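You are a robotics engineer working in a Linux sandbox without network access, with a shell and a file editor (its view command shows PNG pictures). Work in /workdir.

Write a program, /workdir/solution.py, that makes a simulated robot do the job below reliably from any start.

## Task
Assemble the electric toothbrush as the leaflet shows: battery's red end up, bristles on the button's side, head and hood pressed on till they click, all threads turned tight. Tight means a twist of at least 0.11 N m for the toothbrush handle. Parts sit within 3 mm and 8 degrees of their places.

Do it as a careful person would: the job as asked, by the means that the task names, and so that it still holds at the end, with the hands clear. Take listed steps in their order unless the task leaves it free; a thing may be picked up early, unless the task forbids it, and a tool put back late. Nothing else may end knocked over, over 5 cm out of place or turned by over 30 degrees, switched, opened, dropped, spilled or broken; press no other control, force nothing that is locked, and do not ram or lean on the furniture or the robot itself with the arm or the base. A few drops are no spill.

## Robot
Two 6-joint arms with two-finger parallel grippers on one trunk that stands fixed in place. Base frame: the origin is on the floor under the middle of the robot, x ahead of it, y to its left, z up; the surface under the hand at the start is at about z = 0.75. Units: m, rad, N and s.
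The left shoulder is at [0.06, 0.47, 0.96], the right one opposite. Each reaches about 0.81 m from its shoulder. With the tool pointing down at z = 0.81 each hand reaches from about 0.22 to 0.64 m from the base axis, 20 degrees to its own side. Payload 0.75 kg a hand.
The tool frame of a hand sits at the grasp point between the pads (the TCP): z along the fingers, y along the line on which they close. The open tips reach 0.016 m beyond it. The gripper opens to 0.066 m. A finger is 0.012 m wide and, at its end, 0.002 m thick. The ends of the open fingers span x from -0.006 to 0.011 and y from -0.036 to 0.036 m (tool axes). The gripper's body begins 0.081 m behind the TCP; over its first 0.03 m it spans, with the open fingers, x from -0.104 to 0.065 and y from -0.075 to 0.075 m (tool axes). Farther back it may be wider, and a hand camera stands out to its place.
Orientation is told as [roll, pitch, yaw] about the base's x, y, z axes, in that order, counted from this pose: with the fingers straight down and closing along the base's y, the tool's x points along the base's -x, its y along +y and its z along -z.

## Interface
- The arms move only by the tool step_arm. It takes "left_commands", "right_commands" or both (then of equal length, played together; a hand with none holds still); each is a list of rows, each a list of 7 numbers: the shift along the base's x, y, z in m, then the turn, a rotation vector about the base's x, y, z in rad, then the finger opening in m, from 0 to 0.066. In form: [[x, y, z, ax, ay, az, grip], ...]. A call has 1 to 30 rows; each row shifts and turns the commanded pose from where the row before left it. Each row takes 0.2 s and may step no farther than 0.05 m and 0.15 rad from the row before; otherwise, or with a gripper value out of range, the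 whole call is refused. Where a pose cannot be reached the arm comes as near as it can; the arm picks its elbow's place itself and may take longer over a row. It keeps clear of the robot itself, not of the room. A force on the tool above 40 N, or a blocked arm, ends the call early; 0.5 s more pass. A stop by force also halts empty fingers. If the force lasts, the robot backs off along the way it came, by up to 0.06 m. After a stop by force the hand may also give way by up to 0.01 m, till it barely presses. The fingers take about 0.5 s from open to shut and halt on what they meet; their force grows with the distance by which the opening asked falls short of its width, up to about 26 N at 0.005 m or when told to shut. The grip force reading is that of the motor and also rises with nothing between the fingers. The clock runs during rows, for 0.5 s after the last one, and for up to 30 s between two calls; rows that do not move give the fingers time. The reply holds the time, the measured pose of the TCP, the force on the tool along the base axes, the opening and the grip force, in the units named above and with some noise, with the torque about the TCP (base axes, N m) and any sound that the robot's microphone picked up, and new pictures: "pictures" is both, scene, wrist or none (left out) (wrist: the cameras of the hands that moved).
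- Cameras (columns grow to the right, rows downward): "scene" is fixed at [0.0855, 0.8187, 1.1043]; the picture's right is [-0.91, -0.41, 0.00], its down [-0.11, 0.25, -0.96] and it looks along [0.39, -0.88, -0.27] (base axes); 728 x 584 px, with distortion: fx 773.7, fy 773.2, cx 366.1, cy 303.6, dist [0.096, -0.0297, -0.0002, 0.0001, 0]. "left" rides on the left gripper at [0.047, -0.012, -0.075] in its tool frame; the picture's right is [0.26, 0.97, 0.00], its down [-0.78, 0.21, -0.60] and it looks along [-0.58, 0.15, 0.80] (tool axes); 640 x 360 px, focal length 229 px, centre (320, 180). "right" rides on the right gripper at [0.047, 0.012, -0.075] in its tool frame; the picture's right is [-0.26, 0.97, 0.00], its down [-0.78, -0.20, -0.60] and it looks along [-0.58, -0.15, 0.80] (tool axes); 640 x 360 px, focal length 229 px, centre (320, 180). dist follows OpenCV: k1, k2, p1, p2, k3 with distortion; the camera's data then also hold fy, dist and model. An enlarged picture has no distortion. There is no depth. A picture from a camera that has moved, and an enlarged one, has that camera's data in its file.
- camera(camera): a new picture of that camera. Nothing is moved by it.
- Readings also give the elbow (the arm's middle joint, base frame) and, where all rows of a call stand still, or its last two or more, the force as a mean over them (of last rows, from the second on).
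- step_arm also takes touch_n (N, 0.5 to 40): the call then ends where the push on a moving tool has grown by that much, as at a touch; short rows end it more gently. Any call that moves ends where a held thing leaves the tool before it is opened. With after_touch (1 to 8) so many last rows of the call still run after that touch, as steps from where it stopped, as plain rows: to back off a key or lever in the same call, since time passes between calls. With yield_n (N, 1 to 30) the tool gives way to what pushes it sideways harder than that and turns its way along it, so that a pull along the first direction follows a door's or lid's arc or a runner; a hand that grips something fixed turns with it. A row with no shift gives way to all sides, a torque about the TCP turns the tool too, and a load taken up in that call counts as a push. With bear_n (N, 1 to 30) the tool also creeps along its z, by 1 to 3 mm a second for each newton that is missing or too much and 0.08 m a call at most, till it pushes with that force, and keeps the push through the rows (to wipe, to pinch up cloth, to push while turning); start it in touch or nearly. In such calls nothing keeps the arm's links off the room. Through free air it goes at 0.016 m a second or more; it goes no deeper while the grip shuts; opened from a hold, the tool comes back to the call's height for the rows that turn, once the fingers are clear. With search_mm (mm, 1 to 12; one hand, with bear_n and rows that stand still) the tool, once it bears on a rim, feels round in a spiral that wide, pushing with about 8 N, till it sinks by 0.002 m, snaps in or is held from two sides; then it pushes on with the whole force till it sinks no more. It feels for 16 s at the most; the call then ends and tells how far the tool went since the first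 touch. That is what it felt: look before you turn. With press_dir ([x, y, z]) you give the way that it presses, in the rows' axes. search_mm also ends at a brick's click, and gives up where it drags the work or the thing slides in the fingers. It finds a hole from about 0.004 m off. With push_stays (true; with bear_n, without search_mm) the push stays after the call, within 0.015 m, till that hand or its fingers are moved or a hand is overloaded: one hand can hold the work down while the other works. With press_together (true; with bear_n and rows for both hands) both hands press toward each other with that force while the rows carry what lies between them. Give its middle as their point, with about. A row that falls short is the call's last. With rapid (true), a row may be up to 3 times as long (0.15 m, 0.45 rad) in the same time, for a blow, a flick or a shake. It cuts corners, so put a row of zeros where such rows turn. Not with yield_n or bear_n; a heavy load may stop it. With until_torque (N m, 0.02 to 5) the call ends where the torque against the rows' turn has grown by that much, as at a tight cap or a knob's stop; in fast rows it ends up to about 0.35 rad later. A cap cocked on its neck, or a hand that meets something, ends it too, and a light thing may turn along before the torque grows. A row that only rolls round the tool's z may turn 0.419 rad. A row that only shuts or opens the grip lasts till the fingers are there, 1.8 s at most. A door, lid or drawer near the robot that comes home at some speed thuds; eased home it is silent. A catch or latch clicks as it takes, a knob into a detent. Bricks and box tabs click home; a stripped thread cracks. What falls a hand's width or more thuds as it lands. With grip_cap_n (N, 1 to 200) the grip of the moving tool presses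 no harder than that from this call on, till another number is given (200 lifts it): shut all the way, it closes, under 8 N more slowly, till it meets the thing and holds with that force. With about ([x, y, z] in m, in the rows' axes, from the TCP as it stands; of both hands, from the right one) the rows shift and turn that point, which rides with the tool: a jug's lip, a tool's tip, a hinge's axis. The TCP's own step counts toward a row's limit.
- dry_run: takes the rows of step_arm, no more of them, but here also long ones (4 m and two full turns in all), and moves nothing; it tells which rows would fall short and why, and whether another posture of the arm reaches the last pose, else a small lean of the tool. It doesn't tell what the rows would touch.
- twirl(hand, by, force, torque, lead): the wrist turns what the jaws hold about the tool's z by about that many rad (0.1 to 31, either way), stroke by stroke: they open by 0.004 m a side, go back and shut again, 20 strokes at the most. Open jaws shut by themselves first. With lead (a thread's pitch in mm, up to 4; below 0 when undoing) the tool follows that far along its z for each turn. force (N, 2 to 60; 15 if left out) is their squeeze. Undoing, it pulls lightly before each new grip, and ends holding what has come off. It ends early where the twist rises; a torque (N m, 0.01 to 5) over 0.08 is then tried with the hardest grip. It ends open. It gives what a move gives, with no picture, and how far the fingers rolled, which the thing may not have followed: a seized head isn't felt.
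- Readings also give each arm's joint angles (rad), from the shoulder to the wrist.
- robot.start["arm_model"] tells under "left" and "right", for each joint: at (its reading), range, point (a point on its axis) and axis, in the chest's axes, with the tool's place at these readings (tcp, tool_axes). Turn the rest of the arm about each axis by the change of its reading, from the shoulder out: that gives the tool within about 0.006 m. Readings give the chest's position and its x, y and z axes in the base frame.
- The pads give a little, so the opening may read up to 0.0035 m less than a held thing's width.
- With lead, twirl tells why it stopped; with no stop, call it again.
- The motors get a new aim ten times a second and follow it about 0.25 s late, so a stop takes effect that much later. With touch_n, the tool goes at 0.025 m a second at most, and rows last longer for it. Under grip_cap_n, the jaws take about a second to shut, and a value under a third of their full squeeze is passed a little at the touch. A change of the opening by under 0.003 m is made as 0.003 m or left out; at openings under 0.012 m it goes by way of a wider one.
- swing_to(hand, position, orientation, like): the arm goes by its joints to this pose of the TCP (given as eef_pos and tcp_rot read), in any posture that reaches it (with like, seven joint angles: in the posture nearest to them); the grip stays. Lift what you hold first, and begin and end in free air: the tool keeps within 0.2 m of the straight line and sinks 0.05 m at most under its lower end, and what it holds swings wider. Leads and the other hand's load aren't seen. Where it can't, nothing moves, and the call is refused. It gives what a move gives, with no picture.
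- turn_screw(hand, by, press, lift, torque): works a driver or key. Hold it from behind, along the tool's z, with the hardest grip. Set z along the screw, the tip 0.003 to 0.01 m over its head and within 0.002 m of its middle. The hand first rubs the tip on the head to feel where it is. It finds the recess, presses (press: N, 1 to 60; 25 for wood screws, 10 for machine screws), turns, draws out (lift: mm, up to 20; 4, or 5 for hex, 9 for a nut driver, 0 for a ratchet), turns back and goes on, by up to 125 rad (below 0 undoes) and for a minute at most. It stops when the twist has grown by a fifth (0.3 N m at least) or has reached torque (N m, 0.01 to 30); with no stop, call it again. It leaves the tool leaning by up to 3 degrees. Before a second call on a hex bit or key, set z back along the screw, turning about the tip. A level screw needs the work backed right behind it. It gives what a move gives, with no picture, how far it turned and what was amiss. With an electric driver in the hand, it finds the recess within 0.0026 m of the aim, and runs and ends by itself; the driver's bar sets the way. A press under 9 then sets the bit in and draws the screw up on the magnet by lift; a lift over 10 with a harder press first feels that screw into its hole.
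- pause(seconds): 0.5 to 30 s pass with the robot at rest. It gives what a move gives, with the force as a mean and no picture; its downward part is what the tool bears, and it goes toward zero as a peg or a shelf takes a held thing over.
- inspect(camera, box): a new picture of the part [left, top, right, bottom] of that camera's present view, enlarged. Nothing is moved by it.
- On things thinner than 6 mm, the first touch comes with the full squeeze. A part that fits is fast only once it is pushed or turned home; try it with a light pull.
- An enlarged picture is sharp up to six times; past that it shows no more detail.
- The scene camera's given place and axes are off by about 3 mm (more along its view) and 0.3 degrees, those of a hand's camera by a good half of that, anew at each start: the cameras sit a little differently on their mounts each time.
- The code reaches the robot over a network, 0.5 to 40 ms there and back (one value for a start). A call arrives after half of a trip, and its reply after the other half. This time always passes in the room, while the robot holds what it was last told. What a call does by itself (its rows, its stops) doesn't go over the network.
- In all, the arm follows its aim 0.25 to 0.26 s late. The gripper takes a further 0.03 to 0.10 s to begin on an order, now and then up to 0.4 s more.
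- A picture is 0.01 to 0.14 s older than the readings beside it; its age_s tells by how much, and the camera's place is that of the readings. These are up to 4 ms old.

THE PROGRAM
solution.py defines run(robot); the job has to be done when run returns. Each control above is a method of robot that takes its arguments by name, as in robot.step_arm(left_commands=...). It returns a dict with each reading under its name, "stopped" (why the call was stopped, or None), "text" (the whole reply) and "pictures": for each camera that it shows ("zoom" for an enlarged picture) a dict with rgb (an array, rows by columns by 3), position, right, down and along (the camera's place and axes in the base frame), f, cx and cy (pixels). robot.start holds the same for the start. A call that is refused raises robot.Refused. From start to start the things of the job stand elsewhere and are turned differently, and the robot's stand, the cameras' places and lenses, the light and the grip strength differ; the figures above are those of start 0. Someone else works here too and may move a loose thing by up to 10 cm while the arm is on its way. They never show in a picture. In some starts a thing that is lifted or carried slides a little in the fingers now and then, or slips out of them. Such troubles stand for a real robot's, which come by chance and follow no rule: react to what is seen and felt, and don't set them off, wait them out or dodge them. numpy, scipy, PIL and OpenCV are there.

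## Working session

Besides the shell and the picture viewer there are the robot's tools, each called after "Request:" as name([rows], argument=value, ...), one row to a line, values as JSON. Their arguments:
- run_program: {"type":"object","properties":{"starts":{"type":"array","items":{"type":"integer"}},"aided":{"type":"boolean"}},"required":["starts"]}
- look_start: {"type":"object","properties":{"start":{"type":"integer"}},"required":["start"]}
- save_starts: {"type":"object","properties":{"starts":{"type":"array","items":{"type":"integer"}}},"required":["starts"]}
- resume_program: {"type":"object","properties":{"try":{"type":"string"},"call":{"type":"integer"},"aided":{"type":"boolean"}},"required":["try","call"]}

Start 0 reads:
time_s: 0.0
left_eef_pos: [0.3343, 0.2512, 1.0868]
left_tcp_rot: [0.009, 0.01, -0.002]
left_force: [0.8, 0.0, 1.1]
left_moment: [0.01, -0.04, -0.01]
left_finger_gap: 0.0659
left_grasp_force: 0.0
left_joint angles: [0.674, -0.016, 0.0, 1.501, 0.0, 1.67, 0.672]
left_elbow: [0.1032, 0.4363, 1.261]
right_eef_pos: [0.338, -0.1008, 1.0181]
right_tcp_rot: [-0.012, 0.009, 0.002]
right_force: [0.0, -0.1, -0.4]
right_moment: [-0.03, -0.02, 0.02]
right_finger_gap: 0.0659
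right_grasp_force: 0.0
right_joint angles: [0.925, 0.374, 0.0, 1.196, 0.0, 1.588, 0.922]
right_elbow: [0.1591, -0.338, 1.2179]
chest position: [0.0, -0.0003, 0.9599]
chest axes: [[1.0, 0.0, 0.0], [0.0, 1.0, 0.0], [0.0, 0.0, 1.0]]
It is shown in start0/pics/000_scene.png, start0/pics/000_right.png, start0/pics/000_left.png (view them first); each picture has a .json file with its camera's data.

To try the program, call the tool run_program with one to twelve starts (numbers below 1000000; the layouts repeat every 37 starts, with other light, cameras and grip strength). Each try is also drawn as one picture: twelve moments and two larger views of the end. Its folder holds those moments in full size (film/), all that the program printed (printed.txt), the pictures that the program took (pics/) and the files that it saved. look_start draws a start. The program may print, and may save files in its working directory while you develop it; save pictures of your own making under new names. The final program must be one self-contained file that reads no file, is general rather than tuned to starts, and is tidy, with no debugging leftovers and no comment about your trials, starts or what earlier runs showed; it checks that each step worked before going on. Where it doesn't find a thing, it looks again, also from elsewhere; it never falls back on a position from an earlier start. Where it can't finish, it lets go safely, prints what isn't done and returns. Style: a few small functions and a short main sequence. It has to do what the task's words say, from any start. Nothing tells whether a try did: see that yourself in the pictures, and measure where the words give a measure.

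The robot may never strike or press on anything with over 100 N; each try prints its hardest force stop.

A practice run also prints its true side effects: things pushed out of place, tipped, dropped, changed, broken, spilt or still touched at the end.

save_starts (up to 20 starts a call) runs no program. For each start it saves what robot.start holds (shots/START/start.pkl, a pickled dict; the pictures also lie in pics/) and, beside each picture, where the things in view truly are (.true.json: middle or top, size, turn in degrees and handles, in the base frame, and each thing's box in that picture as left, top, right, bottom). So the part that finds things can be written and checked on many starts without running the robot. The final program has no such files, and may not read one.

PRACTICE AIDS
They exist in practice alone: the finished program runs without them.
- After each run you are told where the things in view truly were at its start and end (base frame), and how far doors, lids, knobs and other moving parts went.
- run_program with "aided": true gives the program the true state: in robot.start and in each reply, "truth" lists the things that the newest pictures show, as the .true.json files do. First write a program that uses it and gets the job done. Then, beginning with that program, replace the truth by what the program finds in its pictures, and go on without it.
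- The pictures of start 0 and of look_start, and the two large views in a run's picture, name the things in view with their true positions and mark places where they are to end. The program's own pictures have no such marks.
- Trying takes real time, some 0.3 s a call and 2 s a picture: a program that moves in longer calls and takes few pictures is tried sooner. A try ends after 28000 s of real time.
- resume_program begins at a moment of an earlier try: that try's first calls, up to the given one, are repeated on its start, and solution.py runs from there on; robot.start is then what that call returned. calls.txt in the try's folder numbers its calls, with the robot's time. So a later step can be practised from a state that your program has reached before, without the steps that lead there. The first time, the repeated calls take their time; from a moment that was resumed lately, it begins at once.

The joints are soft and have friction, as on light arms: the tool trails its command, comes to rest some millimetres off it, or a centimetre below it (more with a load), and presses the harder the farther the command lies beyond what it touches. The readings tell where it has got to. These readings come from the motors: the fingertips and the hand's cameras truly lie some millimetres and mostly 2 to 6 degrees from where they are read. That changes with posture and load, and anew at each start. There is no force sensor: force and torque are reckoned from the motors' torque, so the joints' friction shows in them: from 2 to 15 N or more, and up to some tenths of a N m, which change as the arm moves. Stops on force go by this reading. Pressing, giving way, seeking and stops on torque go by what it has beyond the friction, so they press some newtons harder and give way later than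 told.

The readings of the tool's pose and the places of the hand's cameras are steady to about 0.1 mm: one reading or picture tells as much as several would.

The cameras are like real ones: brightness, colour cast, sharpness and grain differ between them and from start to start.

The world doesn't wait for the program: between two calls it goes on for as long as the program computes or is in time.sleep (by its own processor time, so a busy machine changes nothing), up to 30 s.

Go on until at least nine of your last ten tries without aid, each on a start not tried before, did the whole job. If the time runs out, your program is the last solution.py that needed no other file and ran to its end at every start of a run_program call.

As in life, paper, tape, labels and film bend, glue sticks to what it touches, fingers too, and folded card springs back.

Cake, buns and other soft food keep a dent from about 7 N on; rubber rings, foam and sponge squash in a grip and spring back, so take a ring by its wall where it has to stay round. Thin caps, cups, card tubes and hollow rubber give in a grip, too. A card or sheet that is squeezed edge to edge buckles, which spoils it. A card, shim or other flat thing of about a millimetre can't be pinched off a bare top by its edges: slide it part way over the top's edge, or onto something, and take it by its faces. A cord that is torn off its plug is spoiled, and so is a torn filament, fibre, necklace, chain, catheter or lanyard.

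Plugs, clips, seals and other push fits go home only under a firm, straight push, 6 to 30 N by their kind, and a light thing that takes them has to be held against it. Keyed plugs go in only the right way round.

```bash
cd /workdir; ls -laR . | head -50; cat start0/pics/*.json; nproc; free -g; python3 -c "import cv2, numpy, scipy; print(cv2.__version__, numpy.__version__, scipy.__version__)"
```

```text
.:
total 16
drwxr-xr-x  4 agent agent 4096 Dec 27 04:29 .
drwxr-xr-x 22 root  root  4096 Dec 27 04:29 ..
drwxr-xr-x  2 agent agent 4096 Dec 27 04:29 pics
drwxr-xr-x  3 agent agent 4096 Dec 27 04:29 start0

./pics:
total 8
drwxr-xr-x 2 agent agent 4096 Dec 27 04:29 .
drwxr-xr-x 4 agent agent 4096 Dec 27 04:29 ..

./start0:
total 12
drwxr-xr-x 3 agent agent 4096 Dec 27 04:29 .
drwxr-xr-x 4 agent agent 4096 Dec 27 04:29 ..
drwxr-xr-x 2 agent agent 4096 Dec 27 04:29 pics

./start0/pics:
total 1264
drwxr-xr-x 2 agent agent   4096 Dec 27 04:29 .
drwxr-xr-x 3 agent agent   4096 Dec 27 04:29 ..
-rw-r--r-- 1 agent agent    198 Jan  1  1970 000_left.json
-rw-r--r-- 1 agent agent 341977 Jan  1  1970 000_left.png
-rw-r--r-- 1 agent agent    201 Jan  1  1970 000_right.json
-rw-r--r-- 1 agent agent 323264 Jan  1  1970 000_right.png
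-rw-r--r-- 1 agent agent    274 Jan  1  1970 000_scene.json
-rw-r--r-- 1 agent agent 605754 Jan  1  1970 000_scene.png
{"position": [0.2872, 0.2383, 1.1626], "right": [-0.2537, 0.9672, 0.0107], "down": [0.7822, 0.1986, 0.5905], "along": [0.5691, 0.1582, -0.8069], "f": 229.3, "cx": 320.0, "cy": 180.0, "age_s": 0.055}{"position": [0.2916, -0.0873, 1.0934], "right": [0.2541, 0.9671, -0.0145], "down": [0.7816, -0.1965, 0.5921], "along": [0.5698, -0.1617, -0.8058], "f": 229.3, "cx": 320.0, "cy": 180.0, "age_s": 0.041}{"position": [0.0855, 0.8187, 1.1043], "right": [-0.913, -0.4079, 0.0], "down": [-0.112, 0.2506, -0.9616], "along": [0.3923, -0.878, -0.2744], "f": 773.7, "cx": 366.1, "cy": 303.6, "fy": 773.2, "dist": [0.096, -0.0297, -0.0002, 0.0001, 0], "model": "radial", "age_s": 0.039}2
               total        used        free      shared  buff/cache   available
Mem:               3           0           3           0           0           3
Swap:              0           0           0
4.12.0 2.3.5 1.16.1
```

View /workdir/start0/pics/000_scene.png

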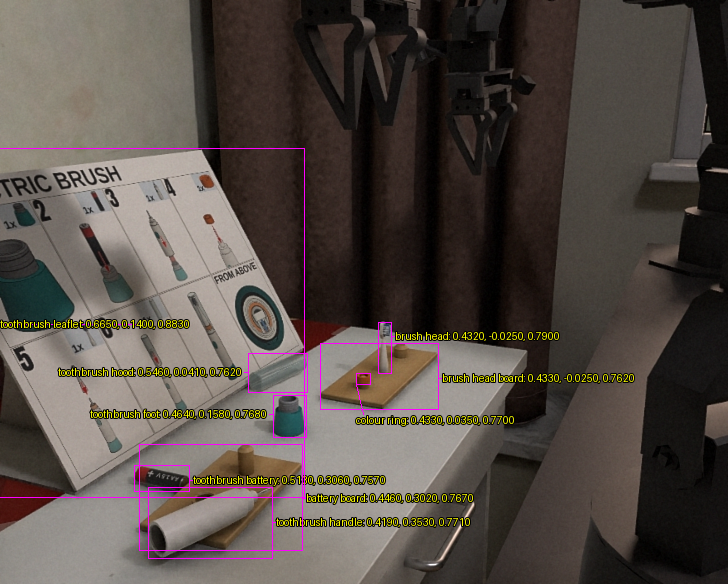

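View /workdir/start0/pics/000_right.png

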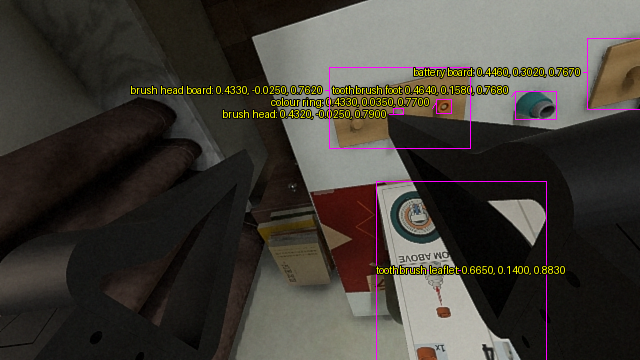

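View /workdir/start0/pics/000_left.png

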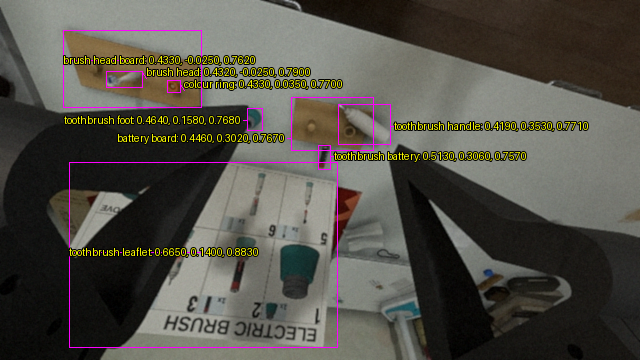

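Request:
save_starts(starts=[0,1,2,3,4,5,6,7,8,9,10,11,12,13,14,15,16,17,18,19])

```text
shots/0: start.pkl, pics/000_scene.true.json, pics/000_right.true.json, pics/000_left.true.json
shots/1: start.pkl, pics/000_scene.true.json, pics/000_right.true.json, pics/000_left.true.json
shots/2: start.pkl, pics/000_scene.true.json, pics/000_right.true.json, pics/000_left.true.json
shots/3: start.pkl, pics/000_scene.true.json, pics/000_right.true.json, pics/000_left.true.json
shots/4: start.pkl, pics/000_scene.true.json, pics/000_right.true.json, pics/000_left.true.json
shots/5: start.pkl, pics/000_scene.true.json, pics/000_right.true.json, pics/000_left.true.json
shots/6: start.pkl, pics/000_scene.true.json, pics/000_right.true.json, pics/000_left.true.json
shots/7: start.pkl, pics/000_scene.true.json, pics/000_right.true.json, pics/000_left.true.json
shots/8: start.pkl, pics/000_scene.true.json, pics/000_right.true.json, pics/000_left.true.json
shots/9: start.pkl, pics/000_scene.true.json, pics/000_right.true.json, pics/000_left.true.json
shots/10: start.pkl, pics/000_scene.true.json, pics/000_right.true.json, pics/000_left.true.json
shots/11: start.pkl, pics/000_scene.true.json, pics/000_right.true.json, pics/000_left.true.json
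shots/12: start.pkl, pics/000_scene.true.json, pics/000_right.true.json, pics/000_left.true.json
shots/13: start.pkl, pics/000_scene.true.json, pics/000_right.true.json, pics/000_left.true.json
shots/14: start.pkl, pics/000_scene.true.json, pics/000_right.true.json, pics/000_left.true.json
shots/15: start.pkl, pics/000_scene.true.json, pics/000_right.true.json, pics/000_left.true.json
shots/16: start.pkl, pics/000_scene.true.json, pics/000_right.true.json, pics/000_left.true.json
shots/17: start.pkl, pics/000_scene.true.json, pics/000_right.true.json, pics/000_left.true.json
shots/18: start.pkl, pics/000_scene.true.json, pics/000_right.true.json, pics/000_left.true.json
shots/19: start.pkl, pics/000_scene.true.json, pics/000_right.true.json, pics/000_left.true.json
```

Request:
look_start(start=1)

```text
time_s: 0.0
left_eef_pos: [0.3218, 0.1465, 1.0658]
left_tcp_rot: [0.012, 0.011, -0.004]
left_force: [0.3, -0.6, 0.4]
left_moment: [0.01, -0.01, 0.0]
left_finger_gap: 0.066
left_grasp_force: 0.1
left_joint angles: [0.89, 0.208, 0.0, 1.283, 0.0, 1.667, 0.887]
left_elbow: [0.1361, 0.3769, 1.2409]
right_eef_pos: [0.3612, -0.2091, 1.0544]
right_tcp_rot: [-0.011, 0.01, 0.004]
right_force: [0.4, 0.1, 0.2]
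right_moment: [-0.02, 0.03, 0.02]
right_finger_gap: 0.066
right_grasp_force: 0.1
right_joint angles: [0.714, 0.143, 0.0, 1.41, 0.0, 1.604, 0.71]
right_elbow: [0.137, -0.4029, 1.248]
chest position: [-0.0001, 0.0001, 0.9599]
chest axes: [[1.0, -0.0002, 0.0], [0.0002, 1.0, 0.0], [0.0, 0.0, 1.0]]
pictures: runs/002_start1/pics/000_scene.png, runs/002_start1/pics/000_right.png, runs/002_start1/pics/000_left.png
```

Request:
save_starts(starts=[20,21,22,23,24,25,26,27,28,29,30,31,32,33,34,35,36])

```text
shots/20: start.pkl, pics/000_scene.true.json, pics/000_right.true.json, pics/000_left.true.json
shots/21: start.pkl, pics/000_scene.true.json, pics/000_right.true.json, pics/000_left.true.json
shots/22: start.pkl, pics/000_scene.true.json, pics/000_right.true.json, pics/000_left.true.json
shots/23: start.pkl, pics/000_scene.true.json, pics/000_right.true.json, pics/000_left.true.json
shots/24: start.pkl, pics/000_scene.true.json, pics/000_right.true.json, pics/000_left.true.json
shots/25: start.pkl, pics/000_scene.true.json, pics/000_right.true.json, pics/000_left.true.json
shots/26: start.pkl, pics/000_scene.true.json, pics/000_right.true.json, pics/000_left.true.json
shots/27: start.pkl, pics/000_scene.true.json, pics/000_right.true.json, pics/000_left.true.json
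shots/28: start.pkl, pics/000_scene.true.json, pics/000_right.true.json, pics/000_left.true.json
shots/29: start.pkl, pics/000_scene.true.json, pics/000_right.true.json, pics/000_left.true.json
shots/30: start.pkl, pics/000_scene.true.json, pics/000_right.true.json, pics/000_left.true.json
shots/31: start.pkl, pics/000_scene.true.json, pics/000_right.true.json, pics/000_left.true.json
shots/32: start.pkl, pics/000_scene.true.json, pics/000_right.true.json, pics/000_left.true.json
shots/33: start.pkl, pics/000_scene.true.json, pics/000_right.true.json, pics/000_left.true.json
shots/34: start.pkl, pics/000_scene.true.json, pics/000_right.true.json, pics/000_left.true.json
shots/35: start.pkl, pics/000_scene.true.json, pics/000_right.true.json, pics/000_left.true.json
shots/36: start.pkl, pics/000_scene.true.json, pics/000_right.true.json, pics/000_left.true.json
```

```bash
cd /workdir; ls -R shots/0; cat shots/0/pics/000_scene.true.json; python3 -c "
import pickle
s=pickle.load(open('shots/0/start.pkl','rb'))
for k,v in s.items():
    if k=='pictures':
        for c,p in v.items(): print(c,{a:(b if a!='rgb' else b.shape) for a,b in p.items()})
    else: print(k,repr(v))
"
```

```text
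shots/0:
pics
start.pkl

shots/0/pics:
000_left.json
000_left.png
000_left.true.json
000_right.json
000_right.png
000_right.true.json
000_scene.json
000_scene.png
000_scene.true.json
{"time_s": 0.0, "things": [{"name": "toothbrush foot", "centre": [0.464, 0.158, 0.768], "size": [0.035, 0.035, 0.036], "yaw": -78.0, "tilt": 0, "foot_top_z": [0.75, 0.786], "box": [273, 395, 306, 437]}, {"name": "toothbrush battery", "centre": [0.513, 0.306, 0.757], "size": [0.014, 0.014, 0.05], "yaw": -89.0, "tilt": 90, "foot_top_z": [0.747, 0.767], "box": [134, 465, 189, 491]}, {"name": "colour ring", "centre": [0.433, 0.035, 0.77], "size": [0.017, 0.017, 0.008], "yaw": -90.0, "tilt": 0, "foot_top_z": [0.766, 0.774], "box": [356, 373, 370, 384]}, {"name": "toothbrush handle", "centre": [0.419, 0.353, 0.771], "size": [0.028, 0.028, 0.108], "yaw": 163.0, "tilt": 91, "foot_top_z": [0.754, 0.788], "box": [148, 487, 272, 558]}, {"name": "brush head", "centre": [0.432, -0.025, 0.79], "size": [0.013, 0.015, 0.064], "yaw": -90.0, "tilt": 0, "foot_top_z": [0.758, 0.822], "box": [378, 322, 391, 373]}, {"name": "toothbrush hood", "centre": [0.546, 0.041, 0.762], "size": [0.024, 0.024, 0.084], "yaw": 170.0, "tilt": 90, "foot_top_z": [0.746, 0.779], "box": [248, 353, 307, 392]}, {"name": "brush head board", "centre": [0.433, -0.025, 0.762], "size": [0.19, 0.08, 0.024], "yaw": -90.0, "tilt": 0, "foot_top_z": [0.75, 0.774], "box": [320, 343, 438, 409]}, {"name": "battery board", "centre": [0.446, 0.302, 0.767], "size": [0.14, 0.08, 0.034], "yaw": -87.0, "tilt": 0, "foot_top_z": [0.75, 0.784], "box": [139, 444, 302, 550]}, {"name": "toothbrush leaflet", "centre": [0.665, 0.14, 0.883], "size": [0.42, 0.193, 0.265], "yaw": -90.0, "tilt": 0, "foot_top_z": [0.75, 1.016], "box": [-19, 148, 304, 497]}]}stopped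 None
text 'time_s: 0.0\nleft_eef_pos: [0.3343, 0.2512, 1.0868]\nleft_tcp_rot: [0.009, 0.01, -0.002]\nleft_force: [0.8, 0.0, 1.1]\nleft_moment: [0.01, -0.04, -0.01]\nleft_finger_gap: 0.0659\nleft_grasp_force: 0.0\nleft_joint angles: [0.674, -0.016, 0.0, 1.501, 0.0, 1.67, 0.672]\nleft_elbow: [0.1032, 0.4363, 1.261]\nright_eef_pos: [0.338, -0.1008, 1.0181]\nright_tcp_rot: [-0.012, 0.009, 0.002]\nright_force: [0.0, -0.1, -0.4]\nright_moment: [-0.03, -0.02, 0.02]\nright_finger_gap: 0.0659\nright_grasp_force: 0.0\nright_joint angles: [0.925, 0.374, 0.0, 1.196, 0.0, 1.588, 0.922]\nright_elbow: [0.1591, -0.338, 1.2179]\nchest position: [0.0, -0.0003, 0.9599]\nchest axes: [[1.0, 0.0, 0.0], [0.0, 1.0, 0.0], [0.0, 0.0, 1.0]]'
time_s 0.0
left_eef_pos [0.3343, 0.2512, 1.0868]
left_tcp_rot [0.009, 0.01, -0.002]
left_force [0.8, 0.0, 1.1]
left_moment [0.01, -0.04, -0.01]
left_finger_gap 0.0659
left_grasp_force 0.0
left_joint angles [0.674, -0.016, 0.0, 1.501, 0.0, 1.67, 0.672]
left_elbow [0.1032, 0.4363, 1.261]
right_eef_pos [0.338, -0.1008, 1.0181]
right_tcp_rot [-0.012, 0.009, 0.002]
right_force [0.0, -0.1, -0.4]
right_moment [-0.03, -0.02, 0.02]
right_finger_gap 0.0659
right_grasp_force 0.0
right_joint angles [0.925, 0.374, 0.0, 1.196, 0.0, 1.588, 0.922]
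right_elbow [0.1591, -0.338, 1.2179]
chest position [0.0, -0.0003, 0.9599]
chest axes [[1.0, 0.0, 0.0], [0.0, 1.0, 0.0], [0.0, 0.0, 1.0]]
scene {'position': array([0.0855, 0.8187, 1.1043]), 'right': array([-0.913 , -0.4079,  0.    ]), 'down': array([-0.112 ,  0.2506, -0.9616]), 'along': array([ 0.3923, -0.878 , -0.2744]), 'f': 773.7, 'cx': 366.1, 'cy': 303.6, 'fy': 773.2, 'dist': array([ 0.096 , -0.0297, -0.0002,  0.0001,  0.    ]), 'model': 'radial', 'age_s': 0.039, 'rgb': (584, 728, 3)}
right {'position': array([ 0.2916, -0.0873,  1.0934]), 'right': array([ 0.2541,  0.9671, -0.0145]), 'down': array([ 0.7816, -0.1965,  0.5921]), 'along': array([ 0.5698, -0.1617, -0.8058]), 'f': 229.3, 'cx': 320.0, 'cy': 180.0, 'age_s': 0.041, 'rgb': (360, 640, 3)}
left {'position': array([0.2872, 0.2383, 1.1626]), 'right': array([-0.2537,  0.9672,  0.0107]), 'down': array([0.7822, 0.1986, 0.5905]), 'along': array([ 0.5691,  0.1582, -0.8069]), 'f': 229.3, 'cx': 320.0, 'cy': 180.0, 'age_s': 0.055, 'rgb': (360, 640, 3)}
arm_model {'left': {'at': [0.6737, -0.01606, 0.0, 1.50151, -0.00017, 1.66993, 0.67125], 'range': [[-3.05433, 3.05433], [-1.81514, 1.22173], [0.0, 0.0], [0.03491, 3.10669], [-3.05433, 3.05433], [-1.8326, 2.19911], [-3.05433, 3.05433]], 'point': [[0.06, 0.47, -0.0481], [0.06, 0.47, 0.0], [0.06, 0.47, 0.0], [0.1028, 0.4359, 0.3009], [0.2585, 0.3115, 0.318], [0.3364, 0.2494, 0.3265], [0.3352, 0.2503, 0.2218]], 'axis': [[0.0, 0.0, -1.0], [0.6239, 0.7815, 0.0], [0.0, 0.0, 0.0], [0.6239, 0.7815, 0.0], [-0.7787, 0.6216, -0.0853], [0.6239, 0.7815, 0.0002], [0.0106, -0.0088, 0.9999]], 'slides': [False, False, False, False, False, False, False], 'tcp': [0.3343, 0.2511, 0.1268], 'tool_axes': [[-1.0, 0.0015, 0.0098], [0.0016, 1.0, 0.0088], [-0.0098, 0.0088, -0.9999]]}, 'right': {'at': [0.92555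, 0.37402, 0.0, 1.1952, 0.0007, 1.58825, 0.92206], 'range': [[-3.05433, 3.05433], [-1.81514, 1.22173], [0.0, 0.0], [0.03491, 3.10669], [-3.05433, 3.05433], [-1.8326, 2.19911], [-3.05433, 3.05433]], 'point': [[0.06, -0.47, -0.048], [0.06, -0.47, 0.0], [0.06, -0.47, 0.0], [0.1593, -0.3382, 0.2575], [0.2795, -0.1784, 0.2578], [0.3397, -0.0985, 0.258], [0.3386, -0.0998, 0.1533]], 'axis': [[0.0, 0.0, 1.0], [-0.7989, 0.6015, 0.0], [0.0, 0.0, 0.0], [-0.7989, 0.6015, 0.0], [0.6015, 0.7989, 0.0016], [-0.7989, 0.6015, 0.0007], [-0.0101, -0.0121, -0.9999]], 'slides': [False, False, False, False, False, False, False], 'tcp': [0.3378, -0.1009, 0.0583], 'tool_axes': [[-1.0, -0.0025, 0.0093], [-0.0027, 0.9999, -0.0121], [-0.0093, -0.0121, -0.9999]]}}
```

View /workdir/runs/002_start1/pics/000_scene.png

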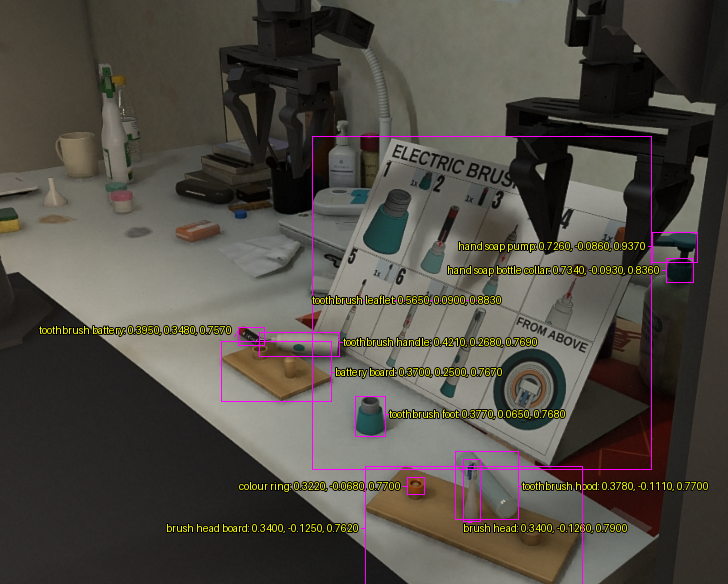

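```bash
cd /workdir; mkdir -p tmp; cat > tmp/mont.py <<'E'
import cv2, numpy as np, json, pickle
for g in range(0,37,9):
    ims=[]
    for s in range(g,g+9):
        if s<37:
            im=cv2.imread(f'shots/{s}/pics/000_scene.png'); im=cv2.resize(im,(640,513))
            cv2.putText(im,str(s),(10,30),0,1,(0,255,255),2)
        else: im=np.zeros((513,640,3),np.uint8)
        ims.append(im)
    cv2.imwrite(f'tmp/m{g}.png',np.vstack([np.hstack(ims[i:i+3]) for i in (0,3,6)]))
for s in range(37):
    st=pickle.load(open(f'shots/{s}/start.pkl','rb'))
    th={}
    for c in ('scene','left','right'):
        for t in json.load(open(f'shots/{s}/pics/000_{c}.true.json'))['things']: th[t['name']]=t
    print(s,'cam',st['pictures']['scene']['position'].round(2),st['pictures']['scene']['rgb'].shape, round(st['pictures']['scene']['f']), st['pictures']['left']['f'],'chest',st['chest position'])
    for n in ['toothbrush foot','toothbrush battery','toothbrush handle','colour ring','brush head','toothbrush hood','brush head board','battery board','toothbrush leaflet']:
        if n in th: t=th[n]; print('    ',n[-8:].ljust(8),t['centre'],t['yaw'],t['tilt'],end=';')
    print('  others',[n for n in th if not any(k in n for k in ('toothbrush','colour ring','brush head','battery board'))])
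E
python3 tmp/mont.py
```

```text
0 cam [0.09 0.82 1.1 ] (584, 728, 3) 774 229.3 chest [0.0, -0.0003, 0.9599]
     ush foot [0.464, 0.158, 0.768] -78.0 0;      battery [0.513, 0.306, 0.757] -89.0 90;     h handle [0.419, 0.353, 0.771] 163.0 91;     our ring [0.433, 0.035, 0.77] -90.0 0;     ush head [0.432, -0.025, 0.79] -90.0 0;     ush hood [0.546, 0.041, 0.762] 170.0 90;     ad board [0.433, -0.025, 0.762] -90.0 0;     ry board [0.446, 0.302, 0.767] -87.0 0;      leaflet [0.665, 0.14, 0.883] -90.0 0;  others []
1 cam [-0.14 -0.53  1.25] (584, 728, 3) 792 229.3 chest [-0.0001, 0.0001, 0.9599]
     ush foot [0.377, 0.065, 0.768] -92.0 0;      battery [0.395, 0.348, 0.757] 178.0 90;     h handle [0.421, 0.268, 0.769] -79.0 84;     our ring [0.322, -0.068, 0.77] -72.0 0;     ush head [0.34, -0.126, 0.79] -72.0 0;     ush hood [0.378, -0.111, 0.77] 88.0 90;     ad board [0.34, -0.125, 0.762] -72.0 0;     ry board [0.37, 0.25, 0.767] -90.0 0;      leaflet [0.565, 0.09, 0.883] -90.0 0;  others ['hand soap pump', 'hand soap bottle collar']
2 cam [0.21 0.8  1.09] (584, 728, 3) 792 229.3 chest [0.0001, 0.0001, 0.9599]
     ush foot [0.48, 0.128, 0.768] -75.0 0;      battery [0.448, 0.239, 0.783] -152.0 0;     h handle [0.538, 0.239, 0.763] -18.0 92;     our ring [0.427, -0.014, 0.77] -74.0 0;     ush head [0.444, -0.072, 0.79] -74.0 0;     ush hood [0.434, -0.129, 0.77] 151.0 90;     ad board [0.444, -0.072, 0.762] -74.0 0;     ry board [0.464, 0.293, 0.767] -95.0 0;      leaflet [0.656, 0.116, 0.883] -91.0 0;  others ['right desk drawer']
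3 cam [0.09 0.76 1.06] (584, 728, 3) 792 229.3 chest [0.0001, -0.0001, 0.9599]
     ush foot [0.426, 0.099, 0.768] -104.0 0;      battery [0.436, 0.271, 0.783] 30.0 0;     h handle [0.475, 0.217, 0.763] -101.0 92;     our ring [0.402, 0.02, 0.77] -89.0 0;     ush head [0.403, -0.04, 0.79] -89.0 0;     ush hood [0.417, -0.167, 0.762] 175.0 90;     ad board [0.403, -0.04, 0.762] -89.0 0;     ry board [0.388, 0.245, 0.767] -108.0 0;      leaflet [0.614, 0.075, 0.883] -90.0 0;  others ['right desk drawer', 'hand soap bottle']
4 cam [ 0.06 -0.61  1.26] (584, 728, 3) 792 229.3 chest [-0.0, 0.0001, 0.9601]
     ush foot [0.5, 0.147, 0.768] -79.0 0;      battery [0.448, 0.22, 0.775] -171.0 0;     h handle [0.444, 0.366, 0.771] -78.0 92;     our ring [0.489, -0.011, 0.77] -102.0 0;     ush head [0.476, -0.07, 0.79] -102.0 0;     ush hood [0.59, -0.175, 0.762] -43.0 90;     ad board [0.477, -0.07, 0.762] -102.0 0;     ry board [0.47, 0.3, 0.767] -90.0 0;      leaflet [0.665, 0.14, 0.883] -90.0 0;  others ['right desk drawer']
5 cam [ 0.1  -0.8   1.05] (584, 728, 3) 792 229.3 chest [0.0001, -0.0, 0.96]
     ush foot [0.369, -0.04, 0.768] -75.0 0;      battery [0.357, 0.152, 0.783] 74.0 0;     h handle [0.33, 0.083, 0.771] -3.0 92;     our ring [0.384, -0.124, 0.77] -90.0 0;     ush head [0.383, -0.184, 0.79] -90.0 0;     ush hood [0.299, -0.263, 0.762] -7.0 90;     ad board [0.384, -0.184, 0.762] -90.0 0;     ry board [0.359, 0.144, 0.767] -85.0 0;      leaflet [0.549, 0.004, 0.883] -87.0 0;  others ['hand soap pump', 'hand soap bottle collar', 'hand soap bottle', 'round cap', 'pointed cap', 'cooling lotion bottle', 'saline bottle']
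6 cam [-0.2  -0.49  1.2 ] (584, 728, 3) 792 229.3 chest [-0.0, 0.0001, 0.9599]
     ush foot [0.416, 0.066, 0.768] -87.0 0;      battery [0.42, 0.248, 0.775] 124.0 0;     h handle [0.324, 0.227, 0.771] -83.0 92;     our ring [0.38, -0.049, 0.77] -111.0 0;     ush head [0.358, -0.105, 0.79] -111.0 0;     ush hood [0.36, -0.164, 0.77] 152.0 90;     ad board [0.359, -0.105, 0.762] -111.0 0;     ry board [0.359, 0.259, 0.767] -93.0 0;      leaflet [0.553, 0.02, 0.883] -91.0 0;  others ['hand soap bottle']
7 cam [0.13 0.81 1.09] (584, 728, 3) 792 229.3 chest [0.0, -0.0001, 0.9599]
     ush foot [0.443, 0.164, 0.768] -86.0 0;      battery [0.37, 0.334, 0.775] 123.0 0;     h handle [0.468, 0.259, 0.77] -67.0 84;     our ring [0.397, 0.032, 0.77] -82.0 0;     ush head [0.405, -0.027, 0.79] -82.0 0;     ush hood [0.414, -0.087, 0.8] -82.0 0;     ad board [0.405, -0.027, 0.762] -82.0 0;     ry board [0.42, 0.3, 0.767] -90.0 0;      leaflet [0.615, 0.14, 0.883] -90.0 0;  others ['right desk drawer', 'crumpled tissue']
8 cam [-0.15 -0.51  1.2 ] (584, 728, 3) 792 229.3 chest [0.0001, -0.0001, 0.9601]
     ush foot [0.389, 0.067, 0.768] -78.0 0;      battery [0.399, 0.116, 0.757] -114.0 90;     h handle [0.258, 0.177, 0.763] -127.0 92;     our ring [0.341, -0.047, 0.77] -75.0 0;     ush head [0.355, -0.105, 0.79] -75.0 0;     ush hood [0.371, -0.163, 0.8] -75.0 0;     ad board [0.356, -0.105, 0.762] -75.0 0;     ry board [0.372, 0.26, 0.767] -97.0 0;      leaflet [0.552, 0.05, 0.883] -88.0 0;  others ['hand soap pump']
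9 cam [-0.26 -0.41  1.2 ] (584, 728, 3) 792 229.3 chest [-0.0003, -0.0, 0.96]
     ush foot [0.368, 0.104, 0.768] -90.0 0;      battery [0.286, 0.323, 0.783] 41.0 0;     h handle [0.369, 0.314, 0.763] 23.0 92;     our ring [0.32, -0.003, 0.77] -91.0 0;     ush head [0.319, -0.063, 0.79] -91.0 0;     ush hood [0.297, -0.107, 0.77] 43.0 90;     ad board [0.319, -0.063, 0.762] -91.0 0;     ry board [0.308, 0.274, 0.767] -62.0 0;      leaflet [0.506, 0.124, 0.883] -92.0 0;  others ['hand soap pump', 'hand soap bottle collar', 'hand soap bottle', 'crumpled tissue', 'round cap', 'cooling lotion bottle']
10 cam [ 0.18 -0.74  1.15] (584, 728, 3) 779 229.3 chest [0.0, 0.0001, 0.96]
     ush foot [0.475, -0.017, 0.768] -73.0 0;      battery [0.471, 0.138, 0.783] -104.0 0;     h handle [0.396, -0.01, 0.763] -114.0 92;     our ring [0.452, -0.143, 0.77] -81.0 0;     ush head [0.461, -0.202, 0.79] -81.0 0;     ush hood [0.428, -0.247, 0.77] 127.0 101;     ad board [0.462, -0.202, 0.762] -81.0 0;     ry board [0.431, 0.162, 0.767] -82.0 0;      leaflet [0.633, -0.05, 0.883] -90.0 0;  others ['right desk drawer']
11 cam [0.12 0.83 1.07] (584, 728, 3) 792 229.3 chest [-0.0001, 0.0, 0.96]
     ush foot [0.549, 0.203, 0.768] -86.0 0;      battery [0.489, 0.377, 0.783] -85.0 0;     h handle [0.517, 0.31, 0.771] -172.0 92;     our ring [0.476, 0.092, 0.77] -75.0 0;     ush head [0.491, 0.034, 0.79] -75.0 0;     ush hood [0.494, -0.056, 0.77] 30.0 91;     ad board [0.491, 0.034, 0.762] -75.0 0;     ry board [0.501, 0.347, 0.767] -98.0 0;      leaflet [0.695, 0.172, 0.883] -87.0 0;  others []
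12 cam [ 0.22 -0.71  1.06] (584, 728, 3) 792 229.3 chest [0.0001, 0.0001, 0.96]
     ush foot [0.515, -0.012, 0.768] -79.0 0;      battery [0.429, 0.125, 0.783] -31.0 0;     h handle [0.481, 0.13, 0.771] -130.0 92;     our ring [0.474, -0.092, 0.77] -94.0 0;     ush head [0.469, -0.152, 0.79] -94.0 0;     ush hood [0.507, -0.153, 0.77] -111.0 90;     ad board [0.469, -0.152, 0.762] -94.0 0;     ry board [0.461, 0.14, 0.767] -118.0 0;      leaflet [0.665, -0.01, 0.883] -90.0 0;  others ['right desk drawer']
13 cam [-0.17 -0.55  1.25] (584, 728, 3) 792 229.3 chest [0.0, 0.0, 0.96]
     ush foot [0.377, 0.05, 0.768] -69.0 0;      battery [0.347, 0.276, 0.783] 86.0 0;     h handle [0.371, 0.219, 0.771] -41.0 92;     our ring [0.373, -0.081, 0.77] -91.0 0;     ush head [0.371, -0.141, 0.79] -91.0 0;     ush hood [0.356, -0.228, 0.77] 38.0 90;     ad board [0.372, -0.141, 0.762] -91.0 0;     ry board [0.367, 0.226, 0.767] -108.0 0;      leaflet [0.553, -0.057, 0.883] -92.0 0;  others []
14 cam [-0.08 -0.5   1.2 ] (584, 728, 3) 792 229.3 chest [0.0001, 0.0001, 0.9598]
     ush foot [0.405, 0.171, 0.768] -82.0 0;      battery [0.402, 0.329, 0.757] -99.0 90;     h handle [0.457, 0.385, 0.763] 176.0 92;     our ring [0.339, 0.091, 0.77] -81.0 0;     ush head [0.348, 0.032, 0.79] -81.0 0;     ush hood [0.438, -0.043, 0.762] 153.0 90;     ad board [0.348, 0.032, 0.762] -81.0 0;     ry board [0.337, 0.338, 0.767] -98.0 0;      leaflet [0.565, 0.19, 0.883] -90.0 0;  others ['crumpled tissue', 'hand soap pump', 'hand soap bottle', 'USB plug', 'hair tie']
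15 cam [ 0.15 -0.12  1.65] (584, 728, 3) 786 229.3 chest [0.0, 0.0001, 0.96]
     ush foot [0.435, 0.048, 0.768] -86.0 0;      battery [0.467, 0.122, 0.775] 140.0 0;     h handle [0.286, 0.186, 0.763] -161.0 92;     our ring [0.431, -0.054, 0.77] -84.0 0;     ush head [0.437, -0.114, 0.79] -84.0 0;     ush hood [0.412, -0.151, 0.77] 16.0 90;     ad board [0.438, -0.114, 0.762] -84.0 0;     ry board [0.431, 0.216, 0.767] -88.0 0;      leaflet [0.608, 0.07, 0.883] -91.0 0;  others ['right desk drawer', 'hand soap pump', 'hand soap bottle collar']
16 cam [ 0.21 -0.71  1.12] (584, 728, 3) 792 229.3 chest [-0.0001, 0.0, 0.96]
     ush foot [0.484, -0.018, 0.768] -65.0 0;      battery [0.421, 0.225, 0.757] -99.0 90;     h handle [0.49, 0.17, 0.771] -171.0 92;     our ring [0.471, -0.127, 0.77] -90.0 0;     ush head [0.469, -0.187, 0.79] -90.0 0;     ush hood [0.434, -0.18, 0.77] -54.0 90;     ad board [0.47, -0.187, 0.762] -90.0 0;     ry board [0.478, 0.165, 0.767] -99.0 0;      leaflet [0.662, -0.044, 0.883] -89.0 0;  others []
17 cam [ 0.04 -0.78  1.07] (584, 728, 3) 792 229.3 chest [-0.0, -0.0001, 0.9599]
     ush foot [0.316, -0.012, 0.768] -75.0 0;      battery [0.274, 0.223, 0.783] -94.0 0;     h handle [0.36, 0.116, 0.763] 123.0 92;     our ring [0.333, -0.103, 0.77] -83.0 0;     ush head [0.339, -0.163, 0.79] -83.0 0;     ush hood [0.263, -0.278, 0.762] -45.0 90;     ad board [0.34, -0.163, 0.762] -83.0 0;     ry board [0.291, 0.15, 0.767] -108.0 0;      leaflet [0.515, -0.01, 0.883] -90.0 0;  others ['hand soap pump', 'crumpled tissue', 'pointed cap', 'leather pouch', 'hand soap bottle collar', 'round cap', 'saline bottle']
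18 cam [0.08 0.66 1.24] (584, 728, 3) 756 229.3 chest [-0.0002, -0.0, 0.9601]
     ush foot [0.504, 0.071, 0.768] -114.0 0;      battery [0.508, 0.175, 0.775] 46.0 0;     h handle [0.459, 0.257, 0.771] -44.0 92;     our ring [0.493, -0.062, 0.77] -98.0 0;     ush head [0.483, -0.121, 0.79] -98.0 0;     ush hood [0.358, -0.166, 0.762] -18.0 90;     ad board [0.484, -0.121, 0.762] -98.0 0;     ry board [0.436, 0.284, 0.767] -94.0 0;      leaflet [0.665, 0.09, 0.883] -90.0 0;  others ['right desk drawer']
19 cam [-0.37 -0.72  1.19] (584, 728, 3) 792 229.3 chest [-0.0001, 0.0, 0.9601]
     ush foot [0.41, 0.112, 0.768] -100.0 0;      battery [0.327, 0.304, 0.783] -7.0 0;     h handle [0.445, 0.195, 0.763] -18.0 92;     our ring [0.338, 0.024, 0.77] -99.0 0;     ush head [0.328, -0.035, 0.79] -99.0 0;     ush hood [0.36, -0.041, 0.77] 131.0 90;     ad board [0.329, -0.035, 0.762] -99.0 0;     ry board [0.36, 0.317, 0.767] -81.0 0;      leaflet [0.556, 0.135, 0.883] -91.0 0;  others []
20 cam [-0.15 -0.52  1.16] (584, 728, 3) 792 229.3 chest [0.0, -0.0001, 0.96]
     ush foot [0.49, 0.025, 0.768] -77.0 0;      battery [0.435, 0.12, 0.761] 168.0 100;     h handle [0.341, 0.102, 0.763] 74.0 92;     our ring [0.449, -0.1, 0.77] -113.0 0;     ush head [0.425, -0.155, 0.79] -113.0 0;     ush hood [0.549, -0.123, 0.762] -171.0 90;     ad board [0.425, -0.155, 0.762] -113.0 0;     ry board [0.421, 0.215, 0.767] -97.0 0;      leaflet [0.665, 0.04, 0.883] -90.0 0;  others []
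21 cam [-0.16 -0.5   1.18] (584, 728, 3) 792 229.3 chest [0.0002, 0.0001, 0.9599]
     ush foot [0.396, 0.036, 0.768] -98.0 0;      battery [0.356, 0.233, 0.783] 168.0 0;     h handle [0.236, 0.12, 0.763] -178.0 92;     our ring [0.342, -0.065, 0.77] -83.0 0;     ush head [0.349, -0.124, 0.79] -83.0 0;     ush hood [0.383, -0.122, 0.77] -10.0 90;     ad board [0.35, -0.124, 0.762] -83.0 0;     ry board [0.372, 0.168, 0.767] -87.0 0;      leaflet [0.548, 0.02, 0.883] -93.0 0;  others ['hand soap pump', 'hand soap bottle collar', 'crumpled tissue']
22 cam [0.17 0.88 1.2 ] (584, 728, 3) 792 229.3 chest [-0.0, 0.0001, 0.9599]
     ush foot [0.492, 0.171, 0.768] -116.0 0;      battery [0.45, 0.31, 0.783] 53.0 0;     h handle [0.458, 0.369, 0.771] 18.0 92;     our ring [0.461, 0.076, 0.77] -88.0 0;     ush head [0.463, 0.016, 0.79] -88.0 0;     ush hood [0.57, -0.047, 0.762] -135.0 90;     ad board [0.463, 0.016, 0.762] -88.0 0;     ry board [0.475, 0.307, 0.767] -88.0 0;      leaflet [0.654, 0.193, 0.883] -92.0 0;  others ['right desk drawer']
23 cam [-0.27  0.54  1.07] (584, 728, 3) 792 229.3 chest [0.0002, 0.0001, 0.9601]
     ush foot [0.384, 0.02, 0.768] -93.0 0;      battery [0.336, 0.06, 0.757] 1.0 90;     h handle [0.345, 0.248, 0.769] 20.0 84;     our ring [0.377, -0.167, 0.77] -82.0 0;     ush head [0.384, -0.227, 0.79] -82.0 0;     ush hood [0.353, -0.265, 0.77] -173.0 90;     ad board [0.385, -0.227, 0.762] -82.0 0;     ry board [0.356, 0.167, 0.767] -87.0 0;      leaflet [0.552, -0.055, 0.883] -90.0 0;  others []
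24 cam [0.11 0.73 1.18] (584, 728, 3) 792 229.3 chest [-0.0, -0.0001, 0.96]
     ush foot [0.363, 0.049, 0.768] -67.0 0;      battery [0.349, 0.152, 0.783] 82.0 0;     h handle [0.416, 0.212, 0.763] 171.0 92;     our ring [0.355, -0.095, 0.77] -98.0 0;     ush head [0.345, -0.154, 0.79] -98.0 0;     ush hood [0.367, -0.059, 0.77] 112.0 90;     ad board [0.346, -0.155, 0.762] -98.0 0;     ry board [0.333, 0.218, 0.767] -78.0 0;      leaflet [0.558, 0.016, 0.883] -91.0 0;  others []
25 cam [0.07 0.75 1.2 ] (584, 728, 3) 792 229.3 chest [0.0002, 0.0001, 0.9601]
     ush foot [0.421, 0.148, 0.768] -95.0 0;      battery [0.36, 0.272, 0.757] -93.0 90;     h handle [0.454, 0.246, 0.771] 145.0 91;     our ring [0.418, 0.055, 0.77] -106.0 0;     ush head [0.401, -0.002, 0.79] -106.0 0;     ush hood [0.399, -0.085, 0.77] 161.0 90;     ad board [0.401, -0.002, 0.762] -106.0 0;     ry board [0.426, 0.304, 0.767] -90.0 0;      leaflet [0.615, 0.14, 0.883] -90.0 0;  others ['right desk drawer']
26 cam [-0.18 -0.51  1.18] (584, 728, 3) 792 229.3 chest [-0.0, 0.0001, 0.96]
     ush foot [0.441, 0.052, 0.768] -80.0 0;      battery [0.484, 0.209, 0.757] 90.0 90;     h handle [0.371, 0.253, 0.77] 115.0 84;     our ring [0.422, -0.087, 0.77] -86.0 0;     ush head [0.426, -0.147, 0.79] -86.0 0;     ush hood [0.409, -0.225, 0.77] 23.0 90;     ad board [0.427, -0.147, 0.762] -86.0 0;     ry board [0.418, 0.244, 0.767] -89.0 0;      leaflet [0.61, 0.08, 0.883] -89.0 0;  others ['right desk drawer']
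27 cam [0.19 0.64 1.14] (584, 728, 3) 789 229.3 chest [-0.0002, 0.0001, 0.9601]
     ush foot [0.497, -0.002, 0.768] -66.0 0;      battery [0.424, 0.07, 0.775] -155.0 0;     h handle [0.441, 0.144, 0.771] 162.0 92;     our ring [0.461, -0.091, 0.77] -88.0 0;     ush head [0.462, -0.151, 0.79] -88.0 0;     ush hood [0.427, -0.212, 0.77] -42.0 89;     ad board [0.463, -0.151, 0.762] -88.0 0;     ry board [0.424, 0.152, 0.767] -86.0 0;      leaflet [0.665, -0.01, 0.883] -90.0 0;  others ['right desk drawer']
28 cam [-0.09 -0.56  1.25] (584, 728, 3) 792 229.3 chest [0.0, -0.0001, 0.96]
     ush foot [0.387, 0.071, 0.768] -109.0 0;      battery [0.401, 0.308, 0.757] 103.0 90;     h handle [0.382, 0.24, 0.771] 165.0 92;     our ring [0.334, -0.046, 0.77] -97.0 0;     ush head [0.326, -0.105, 0.79] -97.0 0;     ush hood [0.346, -0.163, 0.77] -142.0 90;     ad board [0.327, -0.105, 0.762] -97.0 0;     ry board [0.34, 0.279, 0.767] -78.0 0;      leaflet [0.559, 0.111, 0.883] -90.0 0;  others ['hand soap pump', 'hand soap bottle collar']
29 cam [ 0.16 -0.72  1.13] (584, 728, 3) 792 229.3 chest [0.0, -0.0002, 0.96]
     ush foot [0.447, 0.042, 0.768] -100.0 0;      battery [0.42, 0.19, 0.783] 38.0 0;     h handle [0.414, 0.122, 0.771] 4.0 92;     our ring [0.401, -0.091, 0.77] -93.0 0;     ush head [0.397, -0.151, 0.79] -93.0 0;     ush hood [0.394, -0.211, 0.8] -93.0 0;     ad board [0.398, -0.151, 0.762] -93.0 0;     ry board [0.431, 0.186, 0.767] -91.0 0;      leaflet [0.602, 0.041, 0.883] -89.0 0;  others ['right desk drawer']
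30 cam [-0.16 -0.44  1.2 ] (584, 728, 3) 792 229.3 chest [0.0001, 0.0001, 0.96]
     ush foot [0.394, 0.165, 0.768] -98.0 0;      battery [0.333, 0.38, 0.775] 157.0 0;     h handle [0.349, 0.227, 0.771] -176.0 92;     our ring [0.375, 0.067, 0.77] -91.0 0;     ush head [0.373, 0.007, 0.79] -91.0 0;     ush hood [0.347, -0.095, 0.768] -29.0 99;     ad board [0.374, 0.007, 0.762] -91.0 0;     ry board [0.342, 0.289, 0.767] -90.0 0;      leaflet [0.553, 0.061, 0.883] -91.0 0;  others ['crumpled tissue', 'hand soap bottle', 'leather pouch']
31 cam [-0.25 -0.47  1.06] (584, 728, 3) 792 229.3 chest [-0.0001, 0.0001, 0.9601]
     ush foot [0.408, 0.124, 0.768] -106.0 0;      battery [0.414, 0.228, 0.775] -6.0 0;     h handle [0.359, 0.277, 0.771] 52.0 92;     our ring [0.326, 0.0, 0.77] -73.0 0;     ush head [0.343, -0.057, 0.79] -73.0 0;     ush hood [0.393, -0.1, 0.77] 151.0 89;     ad board [0.343, -0.057, 0.762] -73.0 0;     ry board [0.356, 0.276, 0.767] -87.0 0;      leaflet [0.565, 0.14, 0.883] -90.0 0;  others ['hand soap pump', 'hand soap bottle collar', 'hand soap bottle']
32 cam [0.08 0.77 1.06] (584, 728, 3) 792 229.3 chest [-0.0001, -0.0001, 0.9601]
     ush foot [0.369, 0.092, 0.768] -87.0 0;      battery [0.418, 0.209, 0.783] 142.0 0;     h handle [0.395, 0.253, 0.771] 129.0 91;     our ring [0.368, 0.007, 0.77] -101.0 0;     ush head [0.356, -0.052, 0.79] -101.0 0;     ush hood [0.407, -0.01, 0.77] -116.0 90;     ad board [0.357, -0.052, 0.762] -101.0 0;     ry board [0.371, 0.233, 0.767] -74.0 0;      leaflet [0.565, 0.09, 0.883] -90.0 0;  others ['hand soap bottle', 'crumpled tissue']
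33 cam [-0.21 -0.39  1.13] (584, 728, 3) 792 229.3 chest [0.0001, 0.0002, 0.96]
     ush foot [0.399, 0.146, 0.768] -69.0 0;      battery [0.302, 0.345, 0.757] 108.0 90;     h handle [0.423, 0.412, 0.763] 12.0 92;     our ring [0.356, 0.011, 0.77] -116.0 0;     ush head [0.329, -0.042, 0.79] -116.0 0;     ush hood [0.412, 0.074, 0.762] -178.0 90;     ad board [0.33, -0.043, 0.762] -116.0 0;     ry board [0.378, 0.335, 0.767] -72.0 0;      leaflet [0.562, 0.137, 0.883] -91.0 0;  others ['hand soap pump', 'hand soap bottle collar', 'hand soap bottle']
34 cam [-0.18 -0.46  1.09] (584, 728, 3) 792 229.3 chest [0.0001, 0.0001, 0.96]
     ush foot [0.363, 0.098, 0.768] -84.0 0;      battery [0.4, 0.19, 0.757] -9.0 90;     h handle [0.26, 0.288, 0.763] -166.0 92;     our ring [0.34, -0.041, 0.77] -96.0 0;     ush head [0.332, -0.1, 0.79] -96.0 0;     ush hood [0.34, 0.054, 0.762] -61.0 90;     ad board [0.333, -0.1, 0.762] -96.0 0;     ry board [0.391, 0.292, 0.767] -100.0 0;      leaflet [0.562, 0.096, 0.883] -90.0 0;  others []
35 cam [-0.24 -0.53  1.18] (584, 728, 3) 792 229.3 chest [0.0001, -0.0001, 0.9599]
     ush foot [0.333, 0.102, 0.768] -101.0 0;      battery [0.312, 0.237, 0.783] -26.0 0;     h handle [0.401, 0.215, 0.763] -172.0 92;     our ring [0.32, -0.02, 0.77] -90.0 0;     ush head [0.319, -0.08, 0.79] -90.0 0;     ush hood [0.382, -0.166, 0.762] 9.0 90;     ad board [0.32, -0.08, 0.762] -90.0 0;     ry board [0.304, 0.221, 0.767] -70.0 0;      leaflet [0.515, 0.09, 0.883] -90.0 0;  others ['hand soap pump', 'hand soap bottle collar', 'crumpled tissue', 'hand soap bottle', 'cooling lotion bottle']
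36 cam [-0.09 -0.46  1.06] (584, 728, 3) 792 229.3 chest [0.0, -0.0, 0.9601]
     ush foot [0.382, 0.207, 0.768] -59.0 0;      battery [0.418, 0.375, 0.775] -131.0 0;     h handle [0.416, 0.305, 0.763] 15.0 92;     our ring [0.368, 0.102, 0.77] -92.0 0;     ush head [0.365, 0.042, 0.79] -92.0 0;     ush hood [0.396, 0.002, 0.77] -180.0 90;     ad board [0.366, 0.042, 0.762] -92.0 0;     ry board [0.344, 0.327, 0.767] -82.0 0;      leaflet [0.561, 0.161, 0.883] -90.0 0;  others ['hand soap pump', 'hand soap bottle', 'cooling lotion bottle', 'crumpled tissue']
```

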